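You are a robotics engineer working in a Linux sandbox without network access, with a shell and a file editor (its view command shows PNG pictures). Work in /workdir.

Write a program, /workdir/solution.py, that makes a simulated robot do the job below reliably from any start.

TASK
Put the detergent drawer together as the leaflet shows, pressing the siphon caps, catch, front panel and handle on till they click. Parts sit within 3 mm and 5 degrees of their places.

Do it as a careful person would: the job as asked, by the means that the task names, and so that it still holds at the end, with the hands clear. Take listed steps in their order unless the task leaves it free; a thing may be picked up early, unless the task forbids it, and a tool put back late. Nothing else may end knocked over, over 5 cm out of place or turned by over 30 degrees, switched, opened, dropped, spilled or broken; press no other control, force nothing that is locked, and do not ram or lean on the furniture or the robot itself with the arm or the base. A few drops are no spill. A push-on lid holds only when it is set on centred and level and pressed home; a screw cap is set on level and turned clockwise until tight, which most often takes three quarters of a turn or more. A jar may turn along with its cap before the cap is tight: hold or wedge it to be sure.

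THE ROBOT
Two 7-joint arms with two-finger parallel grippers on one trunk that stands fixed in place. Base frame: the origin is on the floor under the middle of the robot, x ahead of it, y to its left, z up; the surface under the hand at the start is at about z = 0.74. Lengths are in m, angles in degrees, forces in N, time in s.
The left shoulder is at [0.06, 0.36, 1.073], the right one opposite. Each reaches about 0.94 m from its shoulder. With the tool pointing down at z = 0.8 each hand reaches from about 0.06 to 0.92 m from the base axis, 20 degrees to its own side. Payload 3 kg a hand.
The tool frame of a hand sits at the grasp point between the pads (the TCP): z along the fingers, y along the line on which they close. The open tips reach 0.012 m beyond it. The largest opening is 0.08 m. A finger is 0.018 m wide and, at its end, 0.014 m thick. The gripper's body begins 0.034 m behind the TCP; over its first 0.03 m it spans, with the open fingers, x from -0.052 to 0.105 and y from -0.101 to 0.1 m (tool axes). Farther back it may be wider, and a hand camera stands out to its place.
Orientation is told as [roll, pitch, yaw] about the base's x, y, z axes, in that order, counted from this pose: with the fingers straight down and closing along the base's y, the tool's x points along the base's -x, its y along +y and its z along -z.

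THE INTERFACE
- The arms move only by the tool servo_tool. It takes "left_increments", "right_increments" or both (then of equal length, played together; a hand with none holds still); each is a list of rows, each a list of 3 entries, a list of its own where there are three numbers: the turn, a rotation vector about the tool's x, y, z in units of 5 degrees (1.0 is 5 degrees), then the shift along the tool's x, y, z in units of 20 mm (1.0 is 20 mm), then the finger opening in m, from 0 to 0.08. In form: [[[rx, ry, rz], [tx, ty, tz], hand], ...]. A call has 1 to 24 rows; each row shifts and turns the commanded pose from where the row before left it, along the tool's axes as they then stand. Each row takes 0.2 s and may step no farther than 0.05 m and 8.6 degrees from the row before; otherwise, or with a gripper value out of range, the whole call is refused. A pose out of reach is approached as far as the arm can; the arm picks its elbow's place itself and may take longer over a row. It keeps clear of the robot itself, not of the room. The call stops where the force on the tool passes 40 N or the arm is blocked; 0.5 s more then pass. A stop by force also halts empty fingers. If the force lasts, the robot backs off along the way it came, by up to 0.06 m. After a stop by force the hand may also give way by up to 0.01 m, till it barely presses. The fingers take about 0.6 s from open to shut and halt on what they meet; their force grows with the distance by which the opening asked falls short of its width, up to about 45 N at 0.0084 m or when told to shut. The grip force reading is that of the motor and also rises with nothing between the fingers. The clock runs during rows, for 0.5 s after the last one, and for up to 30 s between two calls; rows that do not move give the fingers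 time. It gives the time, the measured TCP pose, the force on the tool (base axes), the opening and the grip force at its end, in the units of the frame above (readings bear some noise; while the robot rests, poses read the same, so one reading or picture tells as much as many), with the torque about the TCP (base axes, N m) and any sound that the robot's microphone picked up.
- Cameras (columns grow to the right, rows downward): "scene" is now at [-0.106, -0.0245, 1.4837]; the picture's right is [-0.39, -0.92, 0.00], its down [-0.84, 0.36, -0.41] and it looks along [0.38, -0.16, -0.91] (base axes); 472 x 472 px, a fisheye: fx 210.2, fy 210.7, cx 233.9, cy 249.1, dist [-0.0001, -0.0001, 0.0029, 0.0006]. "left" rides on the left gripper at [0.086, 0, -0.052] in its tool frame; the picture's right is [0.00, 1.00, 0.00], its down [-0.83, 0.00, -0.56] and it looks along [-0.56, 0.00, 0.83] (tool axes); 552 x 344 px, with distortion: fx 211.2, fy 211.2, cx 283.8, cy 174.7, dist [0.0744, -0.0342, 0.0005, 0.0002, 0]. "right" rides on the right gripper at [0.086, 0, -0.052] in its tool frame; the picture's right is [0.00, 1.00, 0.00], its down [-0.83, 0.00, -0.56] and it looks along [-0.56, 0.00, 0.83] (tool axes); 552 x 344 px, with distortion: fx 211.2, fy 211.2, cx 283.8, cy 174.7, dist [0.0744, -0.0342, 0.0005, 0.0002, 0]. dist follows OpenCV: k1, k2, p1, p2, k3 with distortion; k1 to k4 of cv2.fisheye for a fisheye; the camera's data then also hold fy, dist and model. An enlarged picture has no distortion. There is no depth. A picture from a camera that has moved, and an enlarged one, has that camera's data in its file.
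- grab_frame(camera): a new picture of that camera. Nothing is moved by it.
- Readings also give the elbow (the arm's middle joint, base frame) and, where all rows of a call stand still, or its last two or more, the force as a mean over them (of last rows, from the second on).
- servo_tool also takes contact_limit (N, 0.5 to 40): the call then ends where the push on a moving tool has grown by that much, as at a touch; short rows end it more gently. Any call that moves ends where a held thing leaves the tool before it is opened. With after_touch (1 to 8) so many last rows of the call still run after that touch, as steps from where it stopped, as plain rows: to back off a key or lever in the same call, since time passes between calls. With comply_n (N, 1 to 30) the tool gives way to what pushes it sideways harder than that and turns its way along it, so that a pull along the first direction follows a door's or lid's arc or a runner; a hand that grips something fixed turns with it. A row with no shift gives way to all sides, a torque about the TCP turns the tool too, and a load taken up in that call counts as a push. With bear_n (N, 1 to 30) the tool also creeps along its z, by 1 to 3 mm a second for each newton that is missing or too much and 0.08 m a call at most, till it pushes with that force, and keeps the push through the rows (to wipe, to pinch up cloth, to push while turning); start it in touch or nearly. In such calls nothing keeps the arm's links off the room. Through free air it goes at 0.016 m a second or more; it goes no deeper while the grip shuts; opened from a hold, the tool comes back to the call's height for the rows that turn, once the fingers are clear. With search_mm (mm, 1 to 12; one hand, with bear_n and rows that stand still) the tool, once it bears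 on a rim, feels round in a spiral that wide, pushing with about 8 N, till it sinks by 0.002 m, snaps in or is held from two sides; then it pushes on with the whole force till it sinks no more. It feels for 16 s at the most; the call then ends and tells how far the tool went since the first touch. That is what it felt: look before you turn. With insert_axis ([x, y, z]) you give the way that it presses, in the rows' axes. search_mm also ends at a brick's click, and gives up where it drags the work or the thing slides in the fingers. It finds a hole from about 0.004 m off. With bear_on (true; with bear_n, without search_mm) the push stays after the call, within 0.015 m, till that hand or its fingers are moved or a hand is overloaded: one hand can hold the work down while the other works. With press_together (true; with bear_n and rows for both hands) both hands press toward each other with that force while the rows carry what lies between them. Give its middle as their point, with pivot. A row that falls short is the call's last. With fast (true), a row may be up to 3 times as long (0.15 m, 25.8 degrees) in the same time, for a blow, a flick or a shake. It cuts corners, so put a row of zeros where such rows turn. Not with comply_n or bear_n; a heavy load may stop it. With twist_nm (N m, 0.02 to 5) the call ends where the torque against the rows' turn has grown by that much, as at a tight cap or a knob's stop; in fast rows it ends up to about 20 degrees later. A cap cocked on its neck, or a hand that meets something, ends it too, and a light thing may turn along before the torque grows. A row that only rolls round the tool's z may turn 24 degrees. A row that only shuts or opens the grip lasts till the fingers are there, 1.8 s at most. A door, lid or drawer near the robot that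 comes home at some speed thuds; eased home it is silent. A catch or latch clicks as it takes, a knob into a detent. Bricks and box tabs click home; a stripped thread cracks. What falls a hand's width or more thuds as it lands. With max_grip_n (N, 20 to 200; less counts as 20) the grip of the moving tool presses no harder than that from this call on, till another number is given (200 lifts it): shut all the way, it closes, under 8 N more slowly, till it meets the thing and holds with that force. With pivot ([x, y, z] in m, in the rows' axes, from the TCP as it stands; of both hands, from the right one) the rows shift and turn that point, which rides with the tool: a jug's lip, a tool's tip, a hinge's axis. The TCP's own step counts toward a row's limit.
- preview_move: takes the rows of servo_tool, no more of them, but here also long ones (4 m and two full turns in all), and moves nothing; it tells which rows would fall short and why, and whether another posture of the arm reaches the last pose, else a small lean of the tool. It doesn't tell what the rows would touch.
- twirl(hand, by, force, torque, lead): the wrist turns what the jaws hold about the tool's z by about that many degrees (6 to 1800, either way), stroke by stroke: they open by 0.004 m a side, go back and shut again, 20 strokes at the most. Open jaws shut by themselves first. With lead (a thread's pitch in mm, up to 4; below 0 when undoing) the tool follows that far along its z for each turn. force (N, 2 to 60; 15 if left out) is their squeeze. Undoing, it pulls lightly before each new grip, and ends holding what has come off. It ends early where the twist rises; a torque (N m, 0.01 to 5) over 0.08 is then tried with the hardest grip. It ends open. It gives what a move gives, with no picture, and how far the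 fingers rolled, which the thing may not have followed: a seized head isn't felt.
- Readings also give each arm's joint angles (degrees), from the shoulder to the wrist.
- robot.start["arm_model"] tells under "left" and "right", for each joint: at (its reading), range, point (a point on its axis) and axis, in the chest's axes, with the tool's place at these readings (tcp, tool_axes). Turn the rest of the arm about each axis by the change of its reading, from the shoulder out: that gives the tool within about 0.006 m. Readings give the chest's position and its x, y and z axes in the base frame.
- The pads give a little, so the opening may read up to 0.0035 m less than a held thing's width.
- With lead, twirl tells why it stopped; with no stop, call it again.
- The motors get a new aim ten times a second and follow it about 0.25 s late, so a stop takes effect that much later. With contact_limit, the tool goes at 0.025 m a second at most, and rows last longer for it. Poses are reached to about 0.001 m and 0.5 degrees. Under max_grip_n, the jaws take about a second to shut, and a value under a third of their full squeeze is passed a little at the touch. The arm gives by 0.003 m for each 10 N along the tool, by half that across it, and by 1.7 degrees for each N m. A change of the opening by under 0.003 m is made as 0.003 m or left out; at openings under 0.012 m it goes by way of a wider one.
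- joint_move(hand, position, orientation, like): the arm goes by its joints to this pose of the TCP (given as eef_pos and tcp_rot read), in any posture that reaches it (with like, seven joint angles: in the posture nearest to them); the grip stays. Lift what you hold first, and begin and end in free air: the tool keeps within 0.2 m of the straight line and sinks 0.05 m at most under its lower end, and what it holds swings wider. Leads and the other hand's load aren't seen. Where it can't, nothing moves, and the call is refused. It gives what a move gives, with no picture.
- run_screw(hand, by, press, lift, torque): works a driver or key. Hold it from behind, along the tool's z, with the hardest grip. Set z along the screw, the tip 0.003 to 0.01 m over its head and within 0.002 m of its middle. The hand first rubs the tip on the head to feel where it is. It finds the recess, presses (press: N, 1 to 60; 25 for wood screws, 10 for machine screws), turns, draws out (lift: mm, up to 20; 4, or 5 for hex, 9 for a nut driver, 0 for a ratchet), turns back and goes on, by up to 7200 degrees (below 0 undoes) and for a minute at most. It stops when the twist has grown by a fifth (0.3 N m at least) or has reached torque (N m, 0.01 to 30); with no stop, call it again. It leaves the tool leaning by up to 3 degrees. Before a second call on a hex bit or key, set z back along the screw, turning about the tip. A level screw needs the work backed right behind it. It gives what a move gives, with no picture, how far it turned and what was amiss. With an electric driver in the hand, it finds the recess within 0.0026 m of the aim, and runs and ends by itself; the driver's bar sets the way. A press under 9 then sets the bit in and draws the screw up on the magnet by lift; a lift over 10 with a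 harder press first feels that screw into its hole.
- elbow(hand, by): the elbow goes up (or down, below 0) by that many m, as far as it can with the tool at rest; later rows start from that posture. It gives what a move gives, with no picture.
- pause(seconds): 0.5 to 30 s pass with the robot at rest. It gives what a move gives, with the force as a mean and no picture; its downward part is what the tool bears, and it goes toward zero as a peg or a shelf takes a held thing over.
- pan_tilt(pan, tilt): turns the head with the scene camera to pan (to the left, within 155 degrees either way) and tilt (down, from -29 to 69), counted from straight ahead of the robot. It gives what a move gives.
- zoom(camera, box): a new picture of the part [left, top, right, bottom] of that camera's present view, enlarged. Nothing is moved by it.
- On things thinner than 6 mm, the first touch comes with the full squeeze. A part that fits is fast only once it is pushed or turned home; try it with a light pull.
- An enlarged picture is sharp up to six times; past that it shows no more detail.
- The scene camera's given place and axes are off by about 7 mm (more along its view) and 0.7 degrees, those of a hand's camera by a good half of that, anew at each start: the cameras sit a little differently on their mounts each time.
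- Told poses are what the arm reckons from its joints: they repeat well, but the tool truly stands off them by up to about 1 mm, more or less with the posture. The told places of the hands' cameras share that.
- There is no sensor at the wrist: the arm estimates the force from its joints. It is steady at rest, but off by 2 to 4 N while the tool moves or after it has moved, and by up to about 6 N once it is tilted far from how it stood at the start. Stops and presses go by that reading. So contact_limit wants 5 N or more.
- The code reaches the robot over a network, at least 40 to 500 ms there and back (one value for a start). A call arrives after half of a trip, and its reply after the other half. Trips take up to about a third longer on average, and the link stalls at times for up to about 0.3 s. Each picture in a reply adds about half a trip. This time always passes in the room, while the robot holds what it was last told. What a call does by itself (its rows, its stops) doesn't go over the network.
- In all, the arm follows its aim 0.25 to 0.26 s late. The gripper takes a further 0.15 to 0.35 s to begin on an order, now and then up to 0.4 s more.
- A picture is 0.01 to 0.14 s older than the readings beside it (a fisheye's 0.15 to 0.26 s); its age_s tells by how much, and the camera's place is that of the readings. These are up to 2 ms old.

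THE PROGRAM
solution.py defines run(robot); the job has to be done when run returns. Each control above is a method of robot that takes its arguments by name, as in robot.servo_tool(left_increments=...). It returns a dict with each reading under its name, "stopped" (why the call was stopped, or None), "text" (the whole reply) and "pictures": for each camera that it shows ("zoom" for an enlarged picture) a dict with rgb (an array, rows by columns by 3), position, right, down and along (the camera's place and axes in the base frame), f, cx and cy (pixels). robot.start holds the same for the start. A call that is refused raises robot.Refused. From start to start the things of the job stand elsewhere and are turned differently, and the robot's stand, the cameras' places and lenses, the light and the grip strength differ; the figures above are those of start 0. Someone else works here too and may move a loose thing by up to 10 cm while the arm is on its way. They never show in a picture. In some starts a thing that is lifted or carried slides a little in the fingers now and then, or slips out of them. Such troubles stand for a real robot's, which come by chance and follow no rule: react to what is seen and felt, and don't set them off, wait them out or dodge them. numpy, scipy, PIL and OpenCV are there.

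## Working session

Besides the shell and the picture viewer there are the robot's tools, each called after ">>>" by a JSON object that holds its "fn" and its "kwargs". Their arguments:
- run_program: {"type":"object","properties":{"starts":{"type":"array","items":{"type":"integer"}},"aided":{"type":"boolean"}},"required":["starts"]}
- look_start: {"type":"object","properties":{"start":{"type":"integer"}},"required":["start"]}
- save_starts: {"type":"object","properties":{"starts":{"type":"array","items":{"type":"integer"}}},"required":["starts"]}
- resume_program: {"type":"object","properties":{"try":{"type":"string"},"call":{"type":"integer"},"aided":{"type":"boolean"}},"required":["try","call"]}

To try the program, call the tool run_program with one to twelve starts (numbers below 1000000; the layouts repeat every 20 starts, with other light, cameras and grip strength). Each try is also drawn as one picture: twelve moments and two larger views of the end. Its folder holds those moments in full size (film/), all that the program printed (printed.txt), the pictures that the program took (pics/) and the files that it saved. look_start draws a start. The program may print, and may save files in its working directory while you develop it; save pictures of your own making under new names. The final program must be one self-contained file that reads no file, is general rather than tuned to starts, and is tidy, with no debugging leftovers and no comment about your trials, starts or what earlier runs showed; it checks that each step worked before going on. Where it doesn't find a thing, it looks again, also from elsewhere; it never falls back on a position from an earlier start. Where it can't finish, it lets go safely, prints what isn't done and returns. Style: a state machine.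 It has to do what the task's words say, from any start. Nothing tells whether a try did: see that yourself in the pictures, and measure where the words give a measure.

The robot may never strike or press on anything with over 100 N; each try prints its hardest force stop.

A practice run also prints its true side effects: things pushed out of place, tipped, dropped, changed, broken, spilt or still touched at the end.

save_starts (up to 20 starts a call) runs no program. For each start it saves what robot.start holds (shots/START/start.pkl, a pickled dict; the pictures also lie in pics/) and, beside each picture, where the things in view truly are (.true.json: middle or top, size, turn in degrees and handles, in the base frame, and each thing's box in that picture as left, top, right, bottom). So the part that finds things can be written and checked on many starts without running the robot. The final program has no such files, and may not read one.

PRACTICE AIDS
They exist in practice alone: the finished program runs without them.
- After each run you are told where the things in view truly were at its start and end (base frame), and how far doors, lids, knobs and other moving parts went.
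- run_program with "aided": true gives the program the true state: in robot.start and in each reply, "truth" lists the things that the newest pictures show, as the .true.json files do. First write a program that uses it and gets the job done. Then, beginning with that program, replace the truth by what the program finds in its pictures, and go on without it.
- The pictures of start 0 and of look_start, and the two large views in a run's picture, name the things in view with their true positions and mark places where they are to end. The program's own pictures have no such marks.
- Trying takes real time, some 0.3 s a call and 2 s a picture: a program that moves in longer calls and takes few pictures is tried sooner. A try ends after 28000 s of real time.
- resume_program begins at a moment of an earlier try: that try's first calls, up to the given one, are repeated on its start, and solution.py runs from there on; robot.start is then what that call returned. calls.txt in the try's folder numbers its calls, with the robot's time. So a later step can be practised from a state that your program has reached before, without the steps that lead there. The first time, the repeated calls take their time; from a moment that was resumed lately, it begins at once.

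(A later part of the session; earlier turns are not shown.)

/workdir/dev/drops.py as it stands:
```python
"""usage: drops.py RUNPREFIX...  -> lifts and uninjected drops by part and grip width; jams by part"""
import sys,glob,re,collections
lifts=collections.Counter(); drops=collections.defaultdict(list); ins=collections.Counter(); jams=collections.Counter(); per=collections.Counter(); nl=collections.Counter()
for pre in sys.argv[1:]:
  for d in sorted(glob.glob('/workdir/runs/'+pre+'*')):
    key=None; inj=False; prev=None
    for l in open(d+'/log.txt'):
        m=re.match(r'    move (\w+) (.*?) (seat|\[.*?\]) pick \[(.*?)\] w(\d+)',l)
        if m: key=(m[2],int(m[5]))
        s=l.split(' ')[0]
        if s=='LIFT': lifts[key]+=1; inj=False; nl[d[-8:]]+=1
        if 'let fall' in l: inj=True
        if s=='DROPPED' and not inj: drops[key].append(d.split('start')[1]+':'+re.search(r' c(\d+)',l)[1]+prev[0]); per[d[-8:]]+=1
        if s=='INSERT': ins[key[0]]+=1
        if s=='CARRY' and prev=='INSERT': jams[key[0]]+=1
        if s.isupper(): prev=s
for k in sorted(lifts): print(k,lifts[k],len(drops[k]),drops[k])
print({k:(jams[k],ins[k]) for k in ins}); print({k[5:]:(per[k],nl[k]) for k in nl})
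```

>>> {"fn": "run_program", "kwargs": {"starts": [148,149,150,151,152,153,154,155,156,157,158,159], "aided": true}}

```text
start 148: the program ran to its end; ended at 689 s after 317 calls; force stops 0; side effects: none; picture: runs/033_start148/film.png
truly, at the start (base frame, m): drawer shell middle [0.683, -0.242, 0.765], turned -9.0 degrees; long divider middle [0.617, 0.163, 0.781], turned -16.0 degrees; short divider middle [0.549, 0.123, 0.781], turned -106.0 degrees; liquid flap middle [0.58, 0.234, 0.781], turned -106.0 degrees; softener insert middle [0.509, -0.084, 0.77], turned 16.0 degrees; siphon cap middle [0.543, -0.237, 0.749], turned -166.0 degrees; siphon cap middle [0.492, -0.248, 0.756], turned -117.0 degrees; stop catch middle [0.465, -0.408, 0.748], turned -13.0 degrees; front panel middle [0.674, 0.147, 0.788], turned -106.0 degrees; pull handle middle [0.631, -0.449, 0.754], turned 98.0 degrees; slotted holder middle [0.617, 0.163, 0.757], turned -106.0 degrees
truly, at the end (base frame, m): drawer shell middle [0.685, -0.238, 0.765], turned -9.0 degrees; long divider middle [0.697, -0.236, 0.775], turned -9.0 degrees; short divider middle [0.731, -0.241, 0.775], turned 171.0 degrees; liquid flap middle [0.653, -0.229, 0.775], turned 172.0 degrees; softener insert middle [0.722, -0.295, 0.774], turned -9.0 degrees; siphon cap middle [0.741, -0.172, 0.764], turned 178.0 degrees; stop catch middle [0.667, -0.122, 0.79], turned 172.0 degrees; front panel middle [0.668, -0.351, 0.78], turned -8.0 degrees; pull handle middle [0.666, -0.362, 0.804], turned -9.0 degrees
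The drawer is put together.

start 149: the program ran to its end; ended at 623 s after 321 calls; force stops 0; side effects: none; picture: runs/033_start149/film.png
truly, at the start (base frame, m): drawer shell middle [0.672, -0.108, 0.765], turned -82.0 degrees; long divider middle [0.747, 0.155, 0.781], turned -10.0 degrees; short divider middle [0.683, 0.108, 0.781], turned -100.0 degrees; liquid flap middle [0.703, 0.221, 0.781], turned -100.0 degrees; softener insert middle [0.766, -0.297, 0.77], turned -108.0 degrees; siphon cap middle [0.567, -0.288, 0.749], turned 117.0 degrees; siphon cap middle [0.619, -0.384, 0.749], turned 7.0 degrees; stop catch middle [0.664, -0.498, 0.748], turned 142.0 degrees; front panel middle [0.805, 0.145, 0.788], turned -100.0 degrees; pull handle middle [0.733, -0.474, 0.754], turned 79.0 degrees; slotted holder middle [0.747, 0.155, 0.757], turned -100.0 degrees
truly, at the end (base frame, m): drawer shell middle [0.675, -0.107, 0.765], turned -81.0 degrees; long divider middle [0.68, -0.119, 0.775], turned 99.0 degrees; short divider middle [0.685, -0.151, 0.775], turned -81.0 degrees; liquid flap middle [0.673, -0.074, 0.775], turned -82.0 degrees; softener insert middle [0.632, -0.159, 0.774], turned 98.0 degrees; siphon cap middle [0.754, -0.141, 0.764], turned 92.0 degrees; stop catch middle [0.781, -0.056, 0.79], turned 98.0 degrees; front panel middle [0.562, -0.124, 0.78], turned -81.0 degrees; pull handle middle [0.551, -0.126, 0.804], turned -81.0 degrees
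The drawer is put together.

start 150: the program ran to its end; ended at 542 s after 267 calls; force stops 0; side effects: none; picture: runs/033_start150/film.png
truly, at the start (base frame, m): drawer shell middle [0.69, -0.063, 0.765], turned -124.0 degrees; long divider middle [0.615, 0.232, 0.781], turned 20.0 degrees; short divider middle [0.583, 0.16, 0.781], turned -70.0 degrees; liquid flap middle [0.544, 0.268, 0.781], turned -70.0 degrees; softener insert middle [0.731, -0.25, 0.77], turned 84.0 degrees; siphon cap middle [0.617, -0.268, 0.749], turned 70.0 degrees; siphon cap middle [0.547, -0.308, 0.756], turned -121.0 degrees; stop catch middle [0.662, -0.382, 0.755], turned -63.0 degrees; front panel middle [0.67, 0.252, 0.788], turned -70.0 degrees; pull handle middle [0.714, -0.418, 0.754], turned -88.0 degrees; slotted holder middle [0.615, 0.232, 0.757], turned -70.0 degrees
truly, at the end (base frame, m): drawer shell middle [0.632, -0.064, 0.765], turned -139.0 degrees; long divider middle [0.625, -0.075, 0.775], turned 41.0 degrees; short divider middle [0.601, -0.097, 0.775], turned 41.0 degrees; liquid flap middle [0.66, -0.044, 0.775], turned 41.0 degrees; softener insert middle [0.564, -0.055, 0.774], turned -139.0 degrees; siphon cap middle [0.646, -0.149, 0.764], turned -103.0 degrees; siphon cap middle [0.564, -0.056, 0.764], turned -115.0 degrees; stop catch middle [0.732, -0.125, 0.79], turned -139.0 degrees; front panel middle [0.556, 0.022, 0.78], turned -139.0 degrees; pull handle middle [0.549, 0.03, 0.804], turned -139.0 degrees
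The drawer is put together.

start 151: the program ran to its end; ended at 554 s after 249 calls; force stops 0; side effects: none; picture: runs/033_start151/film.png
truly, at the start (base frame, m): drawer shell middle [0.745, -0.099, 0.765], turned 65.0 degrees; long divider middle [0.747, 0.168, 0.781], turned -6.0 degrees; short divider middle [0.686, 0.116, 0.781], turned -96.0 degrees; liquid flap middle [0.698, 0.231, 0.781], turned -96.0 degrees; softener insert middle [0.74, -0.274, 0.77], turned -96.0 degrees; siphon cap middle [0.523, -0.258, 0.756], turned -59.0 degrees; siphon cap middle [0.551, -0.2, 0.756], turned -97.0 degrees; stop catch middle [0.509, -0.353, 0.755], turned -84.0 degrees; front panel middle [0.805, 0.161, 0.788], turned -96.0 degrees; pull handle middle [0.755, -0.43, 0.754], turned 12.0 degrees; slotted holder middle [0.747, 0.168, 0.757], turned -96.0 degrees
truly, at the end (base frame, m): drawer shell middle [0.626, -0.075, 0.765], turned 154.0 degrees; long divider middle [0.613, -0.073, 0.775], turned 154.0 degrees; short divider middle [0.584, -0.059, 0.775], turned -26.0 degrees; liquid flap middle [0.654, -0.092, 0.775], turned -26.0 degrees; softener insert middle [0.607, -0.009, 0.774], turned 155.0 degrees; siphon cap middle [0.553, -0.121, 0.764], turned -172.0 degrees; siphon cap middle [0.607, -0.01, 0.764], turned -146.0 degrees; stop catch middle [0.609, -0.191, 0.79], turned 154.0 degrees; front panel middle [0.675, 0.028, 0.78], turned 155.0 degrees; pull handle middle [0.68, 0.038, 0.804], turned 155.0 degrees
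The drawer is put together.

start 152: the program ran to its end; ended at 872 s after 416 calls; force stops 0; side effects: none; picture: runs/033_start152/film.png
truly, at the start (base frame, m): drawer shell middle [0.567, -0.01, 0.765], turned 106.0 degrees; long divider middle [0.651, 0.261, 0.781], turned 15.0 degrees; short divider middle [0.612, 0.192, 0.781], turned -75.0 degrees; liquid flap middle [0.583, 0.303, 0.781], turned -75.0 degrees; softener insert middle [0.652, -0.202, 0.77], turned 43.0 degrees; siphon cap middle [0.423, -0.172, 0.749], turned 149.0 degrees; siphon cap middle [0.553, -0.237, 0.749], turned -130.0 degrees; stop catch middle [0.444, -0.226, 0.755], turned -56.0 degrees; front panel middle [0.707, 0.276, 0.788], turned -75.0 degrees; pull handle middle [0.757, -0.379, 0.754], turned -114.0 degrees; slotted holder middle [0.651, 0.261, 0.757], turned -75.0 degrees
truly, at the end (base frame, m): drawer shell middle [0.571, -0.011, 0.765], turned 107.0 degrees; long divider middle [0.563, -0.001, 0.775], turned 107.0 degrees; short divider middle [0.554, 0.031, 0.775], turned -74.0 degrees; liquid flap middle [0.577, -0.043, 0.775], turned -73.0 degrees; softener insert middle [0.607, 0.047, 0.774], turned -73.0 degrees; siphon cap middle [0.487, 0.011, 0.764], turned -20.0 degrees; stop catch middle [0.474, -0.077, 0.79], turned -73.0 degrees; front panel middle [0.68, 0.022, 0.78], turned 107.0 degrees; pull handle middle [0.691, 0.025, 0.804], turned 107.0 degrees; slotted holder middle [0.65, 0.262, 0.757], turned -75.0 degrees
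The drawer is put together.

start 153: the program ran to its end; ended at 536 s after 331 calls; force stops 0; side effects: none; picture: runs/033_start153/film.png
truly, at the start (base frame, m): drawer shell middle [0.551, -0.048, 0.765], turned -171.0 degrees; long divider middle [0.463, 0.226, 0.781], turned 0.0 degrees; short divider middle [0.408, 0.169, 0.781], turned -90.0 degrees; liquid flap middle [0.409, 0.284, 0.781], turned -90.0 degrees; softener insert middle [0.373, -0.064, 0.77], turned 177.0 degrees; siphon cap middle [0.575, -0.211, 0.756], turned -114.0 degrees; siphon cap middle [0.533, -0.331, 0.756], turned -66.0 degrees; stop catch middle [0.4, -0.32, 0.748], turned 28.0 degrees; front panel middle [0.522, 0.226, 0.788], turned -90.0 degrees; pull handle middle [0.602, -0.32, 0.754], turned -73.0 degrees; leaflet middle [0.88, 0.057, 0.873], turned -93.0 degrees; slotted holder middle [0.463, 0.226, 0.757], turned -90.0 degrees
truly, at the end (base frame, m): drawer shell middle [0.554, -0.05, 0.765], turned -172.0 degrees; long divider middle [0.543, -0.055, 0.775], turned 8.0 degrees; short divider middle [0.511, -0.06, 0.775], turned 8.0 degrees; liquid flap middle [0.587, -0.049, 0.775], turned 7.0 degrees; softener insert middle [0.503, -0.006, 0.774], turned -173.0 degrees; siphon cap middle [0.519, -0.129, 0.764], turned -47.0 degrees; siphon cap middle [0.502, -0.006, 0.764], turned -148.0 degrees; stop catch middle [0.604, -0.156, 0.79], turned 8.0 degrees; front panel middle [0.539, 0.063, 0.78], turned -172.0 degrees; pull handle middle [0.537, 0.074, 0.804], turned -172.0 degrees; slotted holder middle [0.465, 0.226, 0.757], turned -90.0 degrees
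The drawer is put together.

start 154: the program ran to its end; ended at 576 s after 276 calls; force stops 0; side effects: none; picture: runs/033_start154/film.png
truly, at the start (base frame, m): drawer shell middle [0.83, -0.089, 0.765], turned -6.0 degrees; long divider middle [0.668, 0.301, 0.781], turned 19.0 degrees; short divider middle [0.635, 0.229, 0.781], turned -71.0 degrees; liquid flap middle [0.597, 0.337, 0.781], turned -71.0 degrees; softener insert middle [0.655, -0.439, 0.77], turned 99.0 degrees; siphon cap middle [0.613, 0.011, 0.749], turned -128.0 degrees; siphon cap middle [0.607, -0.156, 0.756], turned -122.0 degrees; stop catch middle [0.574, -0.322, 0.755], turned -99.0 degrees; front panel middle [0.723, 0.32, 0.788], turned -71.0 degrees; pull handle middle [0.728, -0.309, 0.754], turned -146.0 degrees; slotted holder middle [0.668, 0.301, 0.757], turned -71.0 degrees
truly, at the end (base frame, m): drawer shell middle [0.74, 0.041, 0.765], turned -4.0 degrees; long divider middle [0.752, 0.043, 0.775], turned -4.0 degrees; short divider middle [0.785, 0.041, 0.775], turned -4.0 degrees; liquid flap middle [0.707, 0.047, 0.775], turned -5.0 degrees; softener insert middle [0.781, -0.012, 0.774], turned 176.0 degrees; siphon cap middle [0.79, 0.111, 0.764], turned 29.0 degrees; stop catch middle [0.713, 0.156, 0.79], turned 175.0 degrees; front panel middle [0.731, -0.072, 0.78], turned -4.0 degrees; pull handle middle [0.73, -0.084, 0.804], turned -4.0 degrees; slotted holder middle [0.668, 0.301, 0.757], turned -71.0 degrees
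The drawer is put together.

start 155: the program ran to its end; ended at 515 s after 251 calls; force stops 0; side effects: none; picture: runs/033_start155/film.png
truly, at the start (base frame, m): drawer shell middle [0.542, 0.058, 0.765], turned -89.0 degrees; long divider middle [0.519, 0.352, 0.781], turned -4.0 degrees; short divider middle [0.461, 0.298, 0.781], turned -94.0 degrees; liquid flap middle [0.468, 0.413, 0.781], turned -94.0 degrees; softener insert middle [0.633, -0.179, 0.77], turned 95.0 degrees; siphon cap middle [0.48, -0.078, 0.756], turned -51.0 degrees; siphon cap middle [0.569, -0.087, 0.756], turned -84.0 degrees; stop catch middle [0.46, -0.169, 0.755], turned -96.0 degrees; front panel middle [0.578, 0.348, 0.788], turned -94.0 degrees; pull handle middle [0.735, -0.154, 0.754], turned -77.0 degrees; slotted holder middle [0.519, 0.352, 0.757], turned -94.0 degrees
truly, at the end (base frame, m): drawer shell middle [0.545, 0.055, 0.765], turned -90.0 degrees; long divider middle [0.549, 0.043, 0.775], turned -90.0 degrees; short divider middle [0.549, 0.01, 0.775], turned 90.0 degrees; liquid flap middle [0.549, 0.088, 0.775], turned 90.0 degrees; softener insert middle [0.494, 0.01, 0.774], turned -90.0 degrees; siphon cap middle [0.495, 0.01, 0.764], turned -171.0 degrees; siphon cap middle [0.619, 0.01, 0.764], turned 132.0 degrees; stop catch middle [0.657, 0.09, 0.79], turned -90.0 degrees; front panel middle [0.431, 0.055, 0.78], turned -90.0 degrees; pull handle middle [0.42, 0.055, 0.804], turned -90.0 degrees; slotted holder middle [0.516, 0.352, 0.757], turned -93.0 degrees
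The drawer is put together.

start 156: the program ran to its end; ended at 803 s after 400 calls; force stops 0; side effects: none; picture: runs/033_start156/film.png
truly, at the start (base frame, m): drawer shell middle [0.68, 0.023, 0.765], turned 93.0 degrees; long divider middle [0.622, 0.258, 0.781], turned 2.0 degrees; short divider middle [0.569, 0.199, 0.781], turned -88.0 degrees; liquid flap middle [0.564, 0.314, 0.781], turned -88.0 degrees; softener insert middle [0.785, -0.157, 0.77], turned 172.0 degrees; siphon cap middle [0.644, -0.203, 0.749], turned -94.0 degrees; siphon cap middle [0.603, -0.208, 0.756], turned -69.0 degrees; stop catch middle [0.702, -0.231, 0.755], turned -82.0 degrees; front panel middle [0.68, 0.261, 0.788], turned -88.0 degrees; pull handle middle [0.788, -0.31, 0.754], turned 122.0 degrees; slotted holder middle [0.622, 0.258, 0.757], turned -88.0 degrees; leaflet middle [0.984, -0.119, 0.873], turned -94.0 degrees
truly, at the end (base frame, m): drawer shell middle [0.67, -0.021, 0.765], turned 33.0 degrees; long divider middle [0.678, -0.012, 0.775], turned 33.0 degrees; short divider middle [0.706, 0.006, 0.775], turned -147.0 degrees; liquid flap middle [0.64, -0.037, 0.775], turned -146.0 degrees; softener insert middle [0.735, -0.04, 0.774], turned 33.0 degrees; siphon cap middle [0.667, 0.065, 0.764], turned 91.0 degrees; stop catch middle [0.579, 0.053, 0.79], turned -147.0 degrees; front panel middle [0.732, -0.117, 0.78], turned 33.0 degrees; pull handle middle [0.738, -0.126, 0.804], turned 33.0 degrees; slotted holder middle [0.623, 0.258, 0.757], turned -88.0 degrees
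The drawer is put together.

start 157: the program ran to its end; ended at 752 s after 379 calls; force stops 0; side effects: none; picture: runs/033_start157/film.png
truly, at the start (base frame, m): drawer shell middle [0.66, -0.031, 0.765], turned 4.0 degrees; long divider middle [0.641, 0.281, 0.781], turned -3.0 degrees; short divider middle [0.582, 0.227, 0.781], turned -93.0 degrees; liquid flap middle [0.589, 0.342, 0.781], turned -93.0 degrees; softener insert middle [0.86, 0.019, 0.77], turned -172.0 degrees; siphon cap middle [0.651, -0.179, 0.756], turned -94.0 degrees; siphon cap middle [0.506, -0.227, 0.756], turned -90.0 degrees; stop catch middle [0.661, -0.235, 0.755], turned -98.0 degrees; front panel middle [0.699, 0.278, 0.788], turned -93.0 degrees; pull handle middle [0.754, -0.261, 0.754], turned 177.0 degrees; slotted holder middle [0.641, 0.281, 0.757], turned -93.0 degrees
truly, at the end (base frame, m): drawer shell middle [0.599, 0.009, 0.765], turned 4.0 degrees; long divider middle [0.611, 0.013, 0.775], turned -176.0 degrees; short divider middle [0.644, 0.016, 0.775], turned 4.0 degrees; liquid flap middle [0.567, 0.009, 0.775], turned 4.0 degrees; softener insert middle [0.863, 0.01, 0.77], turned -175.0 degrees; siphon cap middle [0.638, 0.086, 0.764], turned 146.0 degrees; siphon cap middle [0.648, -0.038, 0.764], turned -32.0 degrees; stop catch middle [0.661, -0.235, 0.755], turned -98.0 degrees; front panel middle [0.7, 0.278, 0.788], turned -93.0 degrees; pull handle middle [0.754, -0.261, 0.754], turned 177.0 degrees; slotted holder middle [0.642, 0.281, 0.757], turned -93.0 degrees
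Not done: insert, catch, panel, handle

start 158: the program ran to its end; ended at 533 s after 275 calls; force stops 0; side effects: none; picture: runs/033_start158/film.png
truly, at the start (base frame, m): drawer shell middle [0.733, 0.023, 0.765], turned -88.0 degrees; long divider middle [0.735, 0.272, 0.781], turned 23.0 degrees; short divider middle [0.707, 0.197, 0.781], turned -67.0 degrees; liquid flap middle [0.661, 0.303, 0.781], turned -67.0 degrees; softener insert middle [0.863, -0.122, 0.77], turned 78.0 degrees; siphon cap middle [0.757, -0.101, 0.749], turned 53.0 degrees; siphon cap middle [0.575, -0.213, 0.756], turned -98.0 degrees; stop catch middle [0.746, -0.175, 0.755], turned -56.0 degrees; front panel middle [0.788, 0.295, 0.788], turned -67.0 degrees; pull handle middle [0.902, -0.293, 0.754], turned -133.0 degrees; slotted holder middle [0.735, 0.272, 0.757], turned -67.0 degrees
truly, at the end (base frame, m): drawer shell middle [0.678, 0.043, 0.765], turned -102.0 degrees; long divider middle [0.68, 0.03, 0.775], turned 78.0 degrees; short divider middle [0.672, -0.002, 0.775], turned -102.0 degrees; liquid flap middle [0.689, 0.075, 0.775], turned -102.0 degrees; softener insert middle [0.619, 0.009, 0.774], turned 78.0 degrees; siphon cap middle [0.741, -0.016, 0.764], turned -27.0 degrees; stop catch middle [0.795, 0.055, 0.79], turned -101.0 degrees; front panel middle [0.567, 0.066, 0.78], turned -102.0 degrees; pull handle middle [0.556, 0.069, 0.804], turned -102.0 degrees
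The drawer is put together.

start 159: the program ran to its end; ended at 492 s after 255 calls; force stops 0; side effects: none; picture: runs/033_start159/film.png
truly, at the start (base frame, m): drawer shell middle [0.557, -0.01, 0.765], turned 2.0 degrees; long divider middle [0.674, 0.263, 0.781], turned -12.0 degrees; short divider middle [0.608, 0.218, 0.781], turned -102.0 degrees; liquid flap middle [0.633, 0.331, 0.781], turned -102.0 degrees; softener insert middle [0.76, -0.195, 0.77], turned -50.0 degrees; siphon cap middle [0.589, -0.21, 0.749], turned 106.0 degrees; siphon cap middle [0.539, -0.165, 0.756], turned -96.0 degrees; stop catch middle [0.68, -0.284, 0.755], turned -119.0 degrees; front panel middle [0.731, 0.25, 0.788], turned -102.0 degrees; pull handle middle [0.619, -0.407, 0.754], turned -103.0 degrees; slotted holder middle [0.674, 0.263, 0.757], turned -102.0 degrees
truly, at the end (base frame, m): drawer shell middle [0.556, -0.013, 0.765], turned 2.0 degrees; long divider middle [0.568, -0.01, 0.775], turned 2.0 degrees; short divider middle [0.601, -0.009, 0.775], turned 2.0 degrees; liquid flap middle [0.523, -0.011, 0.775], turned 2.0 degrees; softener insert middle [0.603, -0.063, 0.774], turned 2.0 degrees; siphon cap middle [0.599, 0.062, 0.764], turned 146.0 degrees; stop catch middle [0.517, 0.097, 0.79], turned -178.0 degrees; front panel middle [0.56, -0.127, 0.78], turned 2.0 degrees; pull handle middle [0.561, -0.139, 0.804], turned 2.0 degrees
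The drawer is put together.
```

```bash
cd /workdir && python3 dev/summ.py 033; python3 dev/drops.py 033
```

```text
033_start148 END t689 calls 317 views 71 cpu 53 real 821 
    | long c0: SURVEY(c0) p<R>agl DROPPED(c29)  SEARCH(c30) [askew]p<R>aglcAcAIPok | flap c68:Rok | short c91:Rok | cap c112:p<R>Dp<R>DRokRok | insert c187:Rok | catch c207:p<R>D PUTDOWN(c219)  DROPPED(c221)  SEARCH(c222) [level]p<R>DRok | panel c267:Rok | handle c296:Rok | None c314:p FIN(c314) 
033_start149 END t623 calls 321 views 66 cpu 32 real 782 
    | long c0: SURVEY(c0) Lok | flap c41:Lok | short c61:Rok | cap c83:p<R>DRokp<R>Dp<R>DRok | insert c175:Rok | catch c200:p<R>ap<R>Dp<R>ap<R>DRok | panel c266:Lok | handle c297:Rok | None c319:p FIN(c319) 
033_start150 END t542 calls 267 views 60 cpu 40 real 676 
    | long c0: SURVEY(c0) Lok | flap c40:Lok | short c59:Lok | cap c78:p<R>DRokRok | insert c137:Rok | catch c159:p<R>aglc[thud] DROPPED(c168)  SEARCH(c169) [level]p<R>ag SLIDE(c187) Rok | panel c211:Lok | handle c242:Rok | None c264:p FIN(c264) 
033_start151 END t554 calls 249 views 56 cpu 32 real 690 
    | long c0: SURVEY(c0) Lok | flap c40:p<R>ag SLIDE(c47) Lok | short c73:Lok | cap c92:RokRok | insert c137:Rok | catch c159:Rok | panel c180:p<R>ag SLIDE(c188) Lok | handle c223:p<R>aRok | None c246:p FIN(c246) 
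033_start152 END t872 calls 416 views 94 cpu 107 real 1044 
    | long c0: SURVEY(c0) p<L>a SEARCH(c24) [askew]p<L>aglcAcAIPok | flap c61:p<L>a SEARCH(c63) [askew]p<L>agl DROPPED(c81)  SEARCH(c82) [askew]Lok | short c111:p<L>a SEARCH(c113) [askew]Lok | cap c145:p<L>Dp<L>DLokp<R>Dp<L>DLok | insert c251:Rok | catch c275:Rok | panel c296:p<L>a SEARCH(c300) [askew]p<L>aglc DROPPED(c324)  SEARCH(c325) [askew]p<R>aglcH[J]lcAIPoU* | handle c388:Rok | None c412:p FIN(c412) 
033_start153 END t536 calls 331 views 92 cpu 35 real 785 
    | long c0: SURVEY(c0) p<L>aglcAcAIPok | flap c46:p<L>aglcAcAIcAIcAIcAIcAIcAIcAIcAIcAIcAIPok | short c140:p<L>aglcAcAIPok | cap c165:RokRok | insert c213:Lok | catch c235:p<R>DRok | panel c272:p<L>aglcAcAIoU* | handle c306:Rok | None c328:p FIN(c328) 
033_start154 END t576 calls 276 views 62 cpu 35 real 731 
    | long c0: SURVEY(c0) p<R>ag[missed w0.0]p<R>a SURVEY(c29) p<R>ag SLIDE(c42) Lok | flap c64:Lok | short c84:Lok | cap c102:p<L>Dp<L>DLokRok | insert c177:Rok | catch c196:Rok | panel c224:Lok | handle c254:Rok | None c272:p FIN(c272) 
033_start155 END t515 calls 251 views 56 cpu 42 real 678 
    | long c0: SURVEY(c0) p<L>agl DROPPED(c27)  SEARCH(c28) [askew]Lok | flap c59:Lok | short c79:Lok | cap c101:RokRok | insert c153:Rok | catch c176:Rok | panel c195:Lok | handle c224:Rok | None c247:p FIN(c247) 
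033_start156 END t803 calls 400 views 88 cpu 86 real 997 
    | long c0: SURVEY(c0) Lok | flap c38:Lok | short c59:Lok | cap c78:p<R>Dp<R>DRokRok | insert c158:Rok | catch c177:p<R>ap<R>aglcAIcAIcAIcAIP*ok | panel c223:p<L>aglc[thud] DROPPED(c234)  SEARCH(c235) [askew]p<L>aglc DROPPED(c254)  SEARCH(c255) [askew]p<L>aglc DROPPED(c279)  SEARCH(c280) [level]p<L>aglcHlcAIPoU*p SEARCH(c345) [at seat]pU | handle c364:p<L>ag SLIDE(c369) Rok | None c397:p FIN(c397) 
033_start157 END t752 calls 379 views 64 cpu 43 real 788 
    | long c0: SURVEY(c0) Lok | flap c40:Lok | short c61:Lok | cap c81:RokRok | insert c122:p<R>ag SLIDE(c128) p<L>ag[missed w2.9]p<L>ag[missed w2.9]p<L>ag[missed w2.9]p<L>ag[missed w2.9]p<L>ag[missed w2.9]p<L>ag[missed w2.9]p<L>ag[missed w2.9]p<L>ag[missed w2.9]p<L>ag[missed w2.9]p<L>ag[missed w2.9]p<L>ag[missed w2.9]p<L>ag[missed w2.9]p<L>ag[missed w2.9]p<L>ag[missed w2.9]p<R>ag[missed w2.9]p<L>ag[missed w2.9]p<R>ag[missed w2.9]p<L>ag[missed w2.9]p<R>ag[missed w2.9]p<L>ag[missed w2.9]p<R>ag[missed w2.9]p<L>ag[missed w2.9]p<L>ag[missed w2.9]p<L>ag[missed w2.9]p<R>ag[missed w2.9]p<L>ag[missed w2.9]p<R>ag[missed w2.9]p<L>ag[missed w2.9]p<R>ag[missed w2.9] GIVEUP(c376) 
033_start158 END t533 calls 275 views 61 cpu 107 real 745 
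    | long c0: SURVEY(c0) Lok | flap c38:Lok | short c58:Lok | cap c82:p<L>a[J]g SLIDE(c91) p<R>DRokRok | insert c157:p<R>aglcAIcAIPok | catch c183:p<R>aLok | panel c208:Lok | handle c237:p<R>DRok | None c272:p FIN(c272) 
033_start159 END t492 calls 255 views 57 cpu 26 real 614 
    | long c0: SURVEY(c0) Lok | flap c45:Lok | short c65:Lok | cap c85:Rokp<R>DRok | insert c151:Rok | catch c169:p<R>aRok | panel c194:p<L>aglcAcAIoU* | handle c233:Rok | None c252:p FIN(c252) 
('cap', 16) 2 0 []
('cap', 21) 36 0 []
('cap', 33) 2 0 []
('catch', 16) 12 1 ['150:168C']
('catch', 28) 5 1 ['148:221P']
('flap', 3) 13 1 ['152:81L']
('handle', 29) 12 0 []
('insert', 4) 11 0 []
('long divider', 3) 14 2 ['148:29L', '155:27L']
('panel', 7) 12 3 ['152:324C', '156:234C', '156:254C']
('panel', 53) 5 1 ['156:279C']
('short divider', 3) 12 0 []
{'long divider': (0, 12), 'flap': (9, 21), 'short divider': (0, 12), 'cap': (0, 24), 'insert': (1, 12), 'catch': (3, 14), 'panel': (0, 11), 'handle': (0, 11)}
{'148': (2, 14), '149': (0, 14), '150': (1, 11), '151': (0, 9), '152': (2, 16), '153': (0, 10), '154': (0, 11), '155': (1, 10), '156': (3, 15), '157': (0, 5), '158': (0, 11), '159': (0, 10)}
```

```bash
cd /workdir && grep -n -A60 "^PLAN insert c122" runs/033_start157/log.txt | cut -c1-230 | head -90
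```

```text
163:PLAN insert c122 t255 v33
164-    move right None [598.9 12.8 739.9 | 0.0 0.0 4.4] pick [586.8 -112.9 788.4 | 180.0 0.0 -85.6] w3 cost 0.0 early 0
165-APPROACH insert c122 t255 v33
166-    fit shell [34] 0.54 [-0.2 0.1 -0.5 | 0.0 0.0 0.0]
167-GRASP insert c124 t261 v34
168-    c127 r servo {'contact_limit': 8} z48.5 F [-1.  -1.6  0.2] w14.6 
169-    shut w2.9
170-SLIDE insert c128 t268 v34
171-    fit shell [35] 0.54 [0.0 0.7 -0.1 | 0.0 0.0 0.2]
172-PLAN insert c132 t274 v35
173-    move left insert [790.0 0.0 740.0 | 0.0 0.0 -90.0] pick [829.8 14.6 762.5 | 180.0 -45.0 10.0] w64 cost 16.5 early 0
174-APPROACH insert c132 t274 v35
175-    fit insert [36] 0.61 [1.2 0.3 0.4 | 0.0 -0.0 -1.9]
176-    fit insert [36] 0.19 [-0.1 0.8 -2.1 | 2.1 -0.0 -0.1]
177-    fit insert [36] 0.18 [-0.1 0.2 -2.9 | -3.3 -0.0 0.1]
178-    fit insert [36] 0.19 [-0.1 -1.8 -4.6 | -3.0 0.0 0.1]
179-    fit insert [36] 0.61 [-1.5 -1.6 0.4 | -0.0 -0.0 -1.9]
180-GRASP insert c136 t285 v36
181-    c139 l servo {'contact_limit': 8} z57.7 F [-1.3  0.6  3.6] w75.6 stopped in row 5 : 
182-    ! missed w2.9
183-PLAN insert c141 t293 v36
184-    move left insert [790.0 0.0 740.0 | 0.0 0.0 -90.0] pick [828.4 13.8 762.9 | -180.0 -45.0 8.1] w64 cost 19.6 early 0
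185-APPROACH insert c141 t293 v36
186-    fit insert [37] 0.64 [1.1 -0.8 0.4 | 0.0 -0.0 -2.0]
187-    fit insert [37] 0.18 [-0.0 -0.9 -0.9 | -3.1 -0.0 0.1]
188-    fit insert [37] 0.18 [-0.1 -0.2 -2.5 | 2.3 -0.0 -0.1]
189-    fit insert [37] 0.18 [-0.1 -0.8 -4.2 | -3.0 0.0 0.1]
190-    fit insert [37] 0.70 [0.5 -0.7 0.3 | 0.0 -0.0 -0.1]
191-GRASP insert c144 t296 v37
192-    c146 l servo {'contact_limit': 8} z57.6 F [-0.7 -0.3  2.9] w75.6 stopped in row 5 : 
193-    ! missed w2.9
194-PLAN insert c148 t302 v37
195-    move left insert [790.0 0.0 740.0 | 0.0 0.0 -90.0] pick [828.9 13.3 763.2 | -180.0 -45.0 7.9] w64 cost 22.6 early 0
196-APPROACH insert c148 t302 v37
197-    fit insert [38] 0.67 [1.1 1.3 0.4 | 0.0 -0.0 -2.3]
198-    fit insert [38] 0.18 [-0.1 -1.0 -1.3 | -2.9 -0.0 0.1]
199-    fit insert [38] 0.18 [-0.1 1.9 -2.4 | 2.3 -0.0 -0.1]
200-    fit insert [38] 0.22 [0.1 -0.0 6.2 | 2.1 0.0 -0.1]
201-    fit insert [38] 0.76 [0.0 -0.9 0.2 | 0.0 -0.0 -0.2]
202-GRASP insert c151 t305 v38
203-    c154 l servo {'contact_limit': 8} z57.5 F [-1.8  1.7  5.4] w75.6 stopped in row 5 : 
204-    ! missed w2.9
205-PLAN insert c156 t313 v38
206-    move left insert [790.0 0.0 740.0 | 0.0 0.0 -90.0] pick [829.1 12.5 763.4 | -180.0 -45.0 7.7] w64 cost 25.6 early 0
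207-APPROACH insert c156 t313 v38
208-    fit insert [39] 0.64 [-0.3 -0.6 0.4 | 0.0 -0.0 2.5]
209-    fit insert [39] 0.18 [-0.1 0.3 -3.7 | 2.7 -0.0 -0.1]
210-    fit insert [39] 0.18 [-0.1 -0.7 -2.3 | -2.8 -0.0 0.1]
211-    fit insert [39] 0.18 [-0.1 -0.7 -3.0 | -2.4 0.0 0.1]
212-    fit insert [39] 0.76 [-0.3 -0.5 0.2 | 0.0 -0.0 -0.3]
213-GRASP insert c159 t316 v39
214-    c161 l servo {'contact_limit': 8} z57.4 F [-1.1  0.9  2.1] w75.6 stopped in row 5 : 
215-    ! missed w2.9
216-PLAN insert c163 t323 v39
217-    move left insert [790.0 0.0 740.0 | 0.0 0.0 -90.0] pick [828.8 12.0 763.6 | -180.0 -45.1 7.4] w64 cost 28.6 early 0
218-APPROACH insert c163 t323 v39
219-    fit insert [40] 0.66 [1.4 -0.6 0.4 | 0.0 -0.0 2.3]
220-    fit insert [40] 0.18 [-0.1 -0.4 -1.0 | -2.3 -0.0 0.1]
221-    fit insert [40] 0.17 [-0.1 0.2 -2.3 | 2.7 -0.0 -0.1]
222-    fit insert [40] 0.22 [0.2 -0.1 7.2 | -2.1 0.0 0.1]
223-    fit insert [40] 0.78 [0.6 -0.6 0.1 | 0.0 -0.0 -0.2]
```

View /workdir/runs/033_start157/film.png

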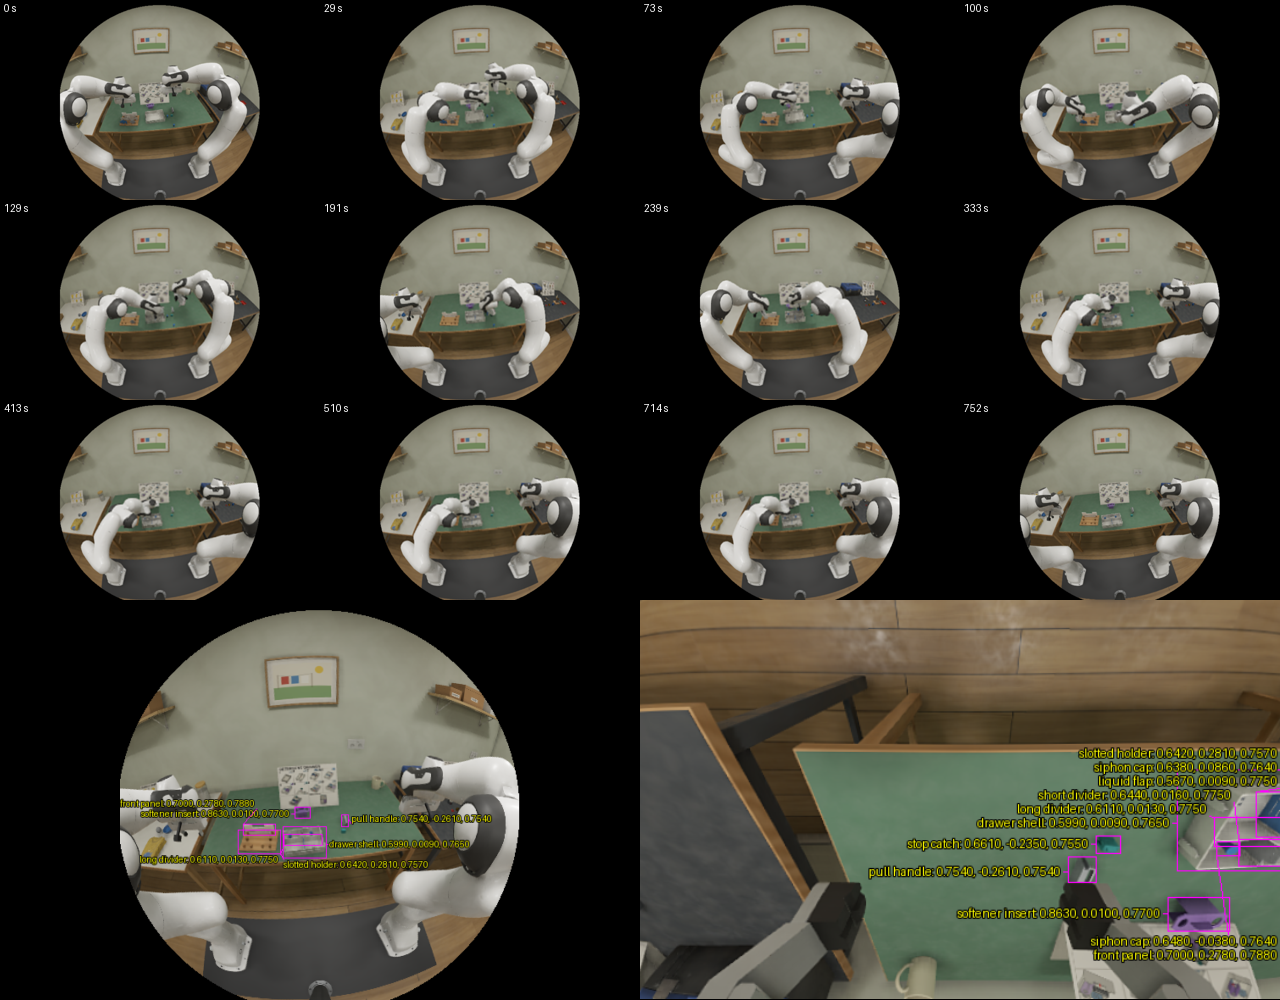

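```bash
cd /workdir && head -60 runs/033_start152/log.txt | cut -c1-260; grep -n -B1 -A3 "^APPROACH" runs/033_start152/log.txt | grep -E "fit (flap|short|panel|long|holder)" | cut -c1-200
```

```text
SURVEY long divider c0 t0 v0
    settle [0.45 0.38 0.39 0.42] wobble [0.39 0.2  0.44 0.24]
    posture off left 43 [  -1.7   37.1   43.   103.1  -33.7   46.8 -163. ]
    settle [0.45 0.37 0.39 0.42 0.49 0.51 0.54 0.51] wobble [0.31 0.14 0.43 0.13 0.54 0.44 0.47 0.56]
    lens [array([ 2.82,  1.02, -2.33,  0.06, -0.02, -0.41]), array([ 4.35, -0.8 ,  0.68,  0.19, -0.18, -0.42])] shell [562.9 -12.1 740.0 | 0.0 0.0 106.5] [[422, -174], [553, -238], [651, -203], [444, -227], [758, -380]]
    cpu 14
PLAN long divider c21 t49 v8
    move left long divider seat pick [649.1 261.2 811.0 | 179.1 -0.0 104.8] w3 cost 0.0 early 0
APPROACH long divider c21 t49 v8
    fit holder [9] 0.58 [0.6 11.8 -0.1 | 0.0 -0.0 -0.0]
    fit long divider [9] 0.18 [0.6 -3.5 0.1 | -0.2 -0.0 0.1]
SEARCH long divider c24 t58 v9
    find long divider [10, 11, 12, 13] [658. 262. 760.] ('[649.8 261.0 751.5 | 0.3 -0.1 -75.2]', array([650., 261., 782.]), 'tilt 0') truth [([0.651, 0.261, 0.781], 15.0, 0)]
    ! askew
    cpu 14
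PLAN long divider c37 t85 v13
    move left long divider seat pick [649.5 261.0 812.0 | 179.7 0.1 104.8] w3 cost 0.0 early 0
APPROACH long divider c37 t85 v13
    fit long divider [14, 10, 11, 12, 13] 0.66 [0.0 -0.2 0.0 | -0.2 0.0 -0.0]
GRASP long divider c39 t103 v14
    c41 l servo {'contact_limit': 8} z72.4 F [-0.9 -0.1  0.2] w14.8 
    shut w2.0
LIFT long divider c42 t108 v14
CARRY long divider c43 t110 v14
ALIGN long divider c46 t120 v14
    fit shell [15] 0.62 [0.3 0.6 0.3 | 0.0 -0.0 -0.1]
    fit shell [17] 0.46 [0.3 -1.2 0.2 | -0.1 -0.3 0.0]
    fit long divider [16, 17] 0.52 [-1.0 0.7 -7.0 | 0.3 0.1 0.5]
    fit long divider [16, 17] 0.52 [-1.0 0.8 -7.1 | 0.3 0.1 0.5]
    fit long divider [16, 17] 0.42 [-0.7 2.6 -7.7 | 0.7 -0.1 0.1]
    fit long divider [16, 17] 0.52 [-0.9 -17.9 -4.7 | -15.6 0.1 0.4]
    fit long divider [16, 17] 0.52 [-1.0 19.5 -4.3 | 16.3 -0.0 0.4]
    in hand [-0.1 0.3 7.1 | -0.1 0.1 -0.2] shell [562.4 -11.9 740.4 | 0.0 -0.0 106.5]
CARRY long divider c50 t125 v17
ALIGN long divider c51 t126 v17
    fit shell [18] 0.61 [0.1 0.1 0.5 | 0.0 0.0 -0.0]
    fit shell [20] 0.49 [-0.2 -1.2 -0.2 | -0.1 -0.1 -0.0]
    fit long divider [19, 20] 0.47 [-0.2 0.3 0.1 | 0.2 0.0 0.1]
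    fit long divider [19, 20] 0.47 [-0.2 0.3 0.1 | 0.2 0.1 0.1]
    fit long divider [19, 20] 0.41 [0.1 2.7 -0.7 | 0.8 0.0 0.0]
    fit long divider [19, 20] 0.48 [-0.2 -18.1 2.4 | -15.3 0.1 -0.1]
    fit long divider [19, 20] 0.47 [-0.1 18.9 2.9 | 16.3 -0.0 0.1]
    in hand [-0.0 0.4 6.8 | -0.1 0.0 -0.2] shell [562.3 -11.8 740.5 | -0.0 -0.0 106.5]
INSERT long divider c54 t126 v20
    home 2 [0.2 0.6 -0.3 | -0.0 -0.2 -0.1]
    c57 l servo {'contact_limit': 8} z72.4 F [0.9 0.5 4.6] w1.7 
    part at [0.5 -0.3 0.5 | -0.1 -0.2 0.1]
PRESS long divider c57 t134 v20
    part at [0.5 -0.3 0.5 | -0.1 -0.2 0.1]
LET_GO long divider c57 t134 v20
CHECK long divider c59 t138 v20
    fit shell [21] 0.57 [-0.2 0.0 0.4 | 0.0 0.0 -0.0]
    fit long divider [21] 0.67 [0.3 -0.3 0.3 | -0.3 0.1 0.0]
PLAN flap c61 t139 v21
    move left flap seat pick [593.8 305.8 803.5 | -179.7 0.0 104.5] w3 cost 0.2 early 0
APPROACH flap c61 t139 v21
    fit holder [22] 0.64 [0.8 0.1 -0.3 | -0.0 0.0 -0.0]
    fit flap [22] 0.01 [-0.0 -0.5 -0.0 | 0.1 0.0 0.1]
SEARCH flap c63 t144 v22
    find flap [23, 24, 25, 26] [594. 305. 760.] ('[581.6 302.5 751.1 | -0.0 -0.2 -75.2]', array([582., 303., 782.]), 'tilt 0') truth [([0.583, 0.303, 0.781], -75.0, 0)]
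10-    fit holder [9] 0.58 [0.6 11.8 -0.1 | 0.0 -0.0 -0.0]
11-    fit long divider [9] 0.18 [0.6 -3.5 0.1 | -0.2 -0.0 0.1]
19-    fit long divider [14, 10, 11, 12, 13] 0.66 [0.0 -0.2 0.0 | -0.2 0.0 -0.0]
57-    fit holder [22] 0.64 [0.8 0.1 -0.3 | -0.0 0.0 -0.0]
58-    fit flap [22] 0.01 [-0.0 -0.5 -0.0 | 0.1 0.0 0.1]
66-    fit flap [27, 23, 24, 25, 26] 0.52 [-0.0 0.0 0.0 | 0.0 0.0 -0.0]
80-    fit flap [32, 28, 29, 30, 31] 0.51 [-0.0 -0.0 0.0 | -0.1 0.0 0.1]
109-    fit holder [37] 0.80 [-0.2 -0.5 -0.0 | 0.0 0.0 0.0]
110-    fit short divider [37] 0.02 [-0.0 0.0 0.0 | -0.0 0.0 -0.0]
118-    fit short divider [42, 38, 39, 40, 41] 0.54 [-0.0 0.4 0.1 | 0.3 0.0 -0.1]
360-    fit holder [74] 0.79 [1.3 -1.0 -0.1 | 0.0 -0.0 -0.2]
361-    fit panel [74] 0.14 [0.0 -4.2 0.1 | 0.1 -0.1 0.3]
369-    fit panel [79, 75, 76, 77, 78] 0.61 [-0.1 -0.0 -0.0 | 0.0 -0.0 0.0]
387-    fit panel [84, 80, 81, 82, 83] 0.57 [0.0 -0.1 -0.1 | -0.0 0.1 0.1]
```

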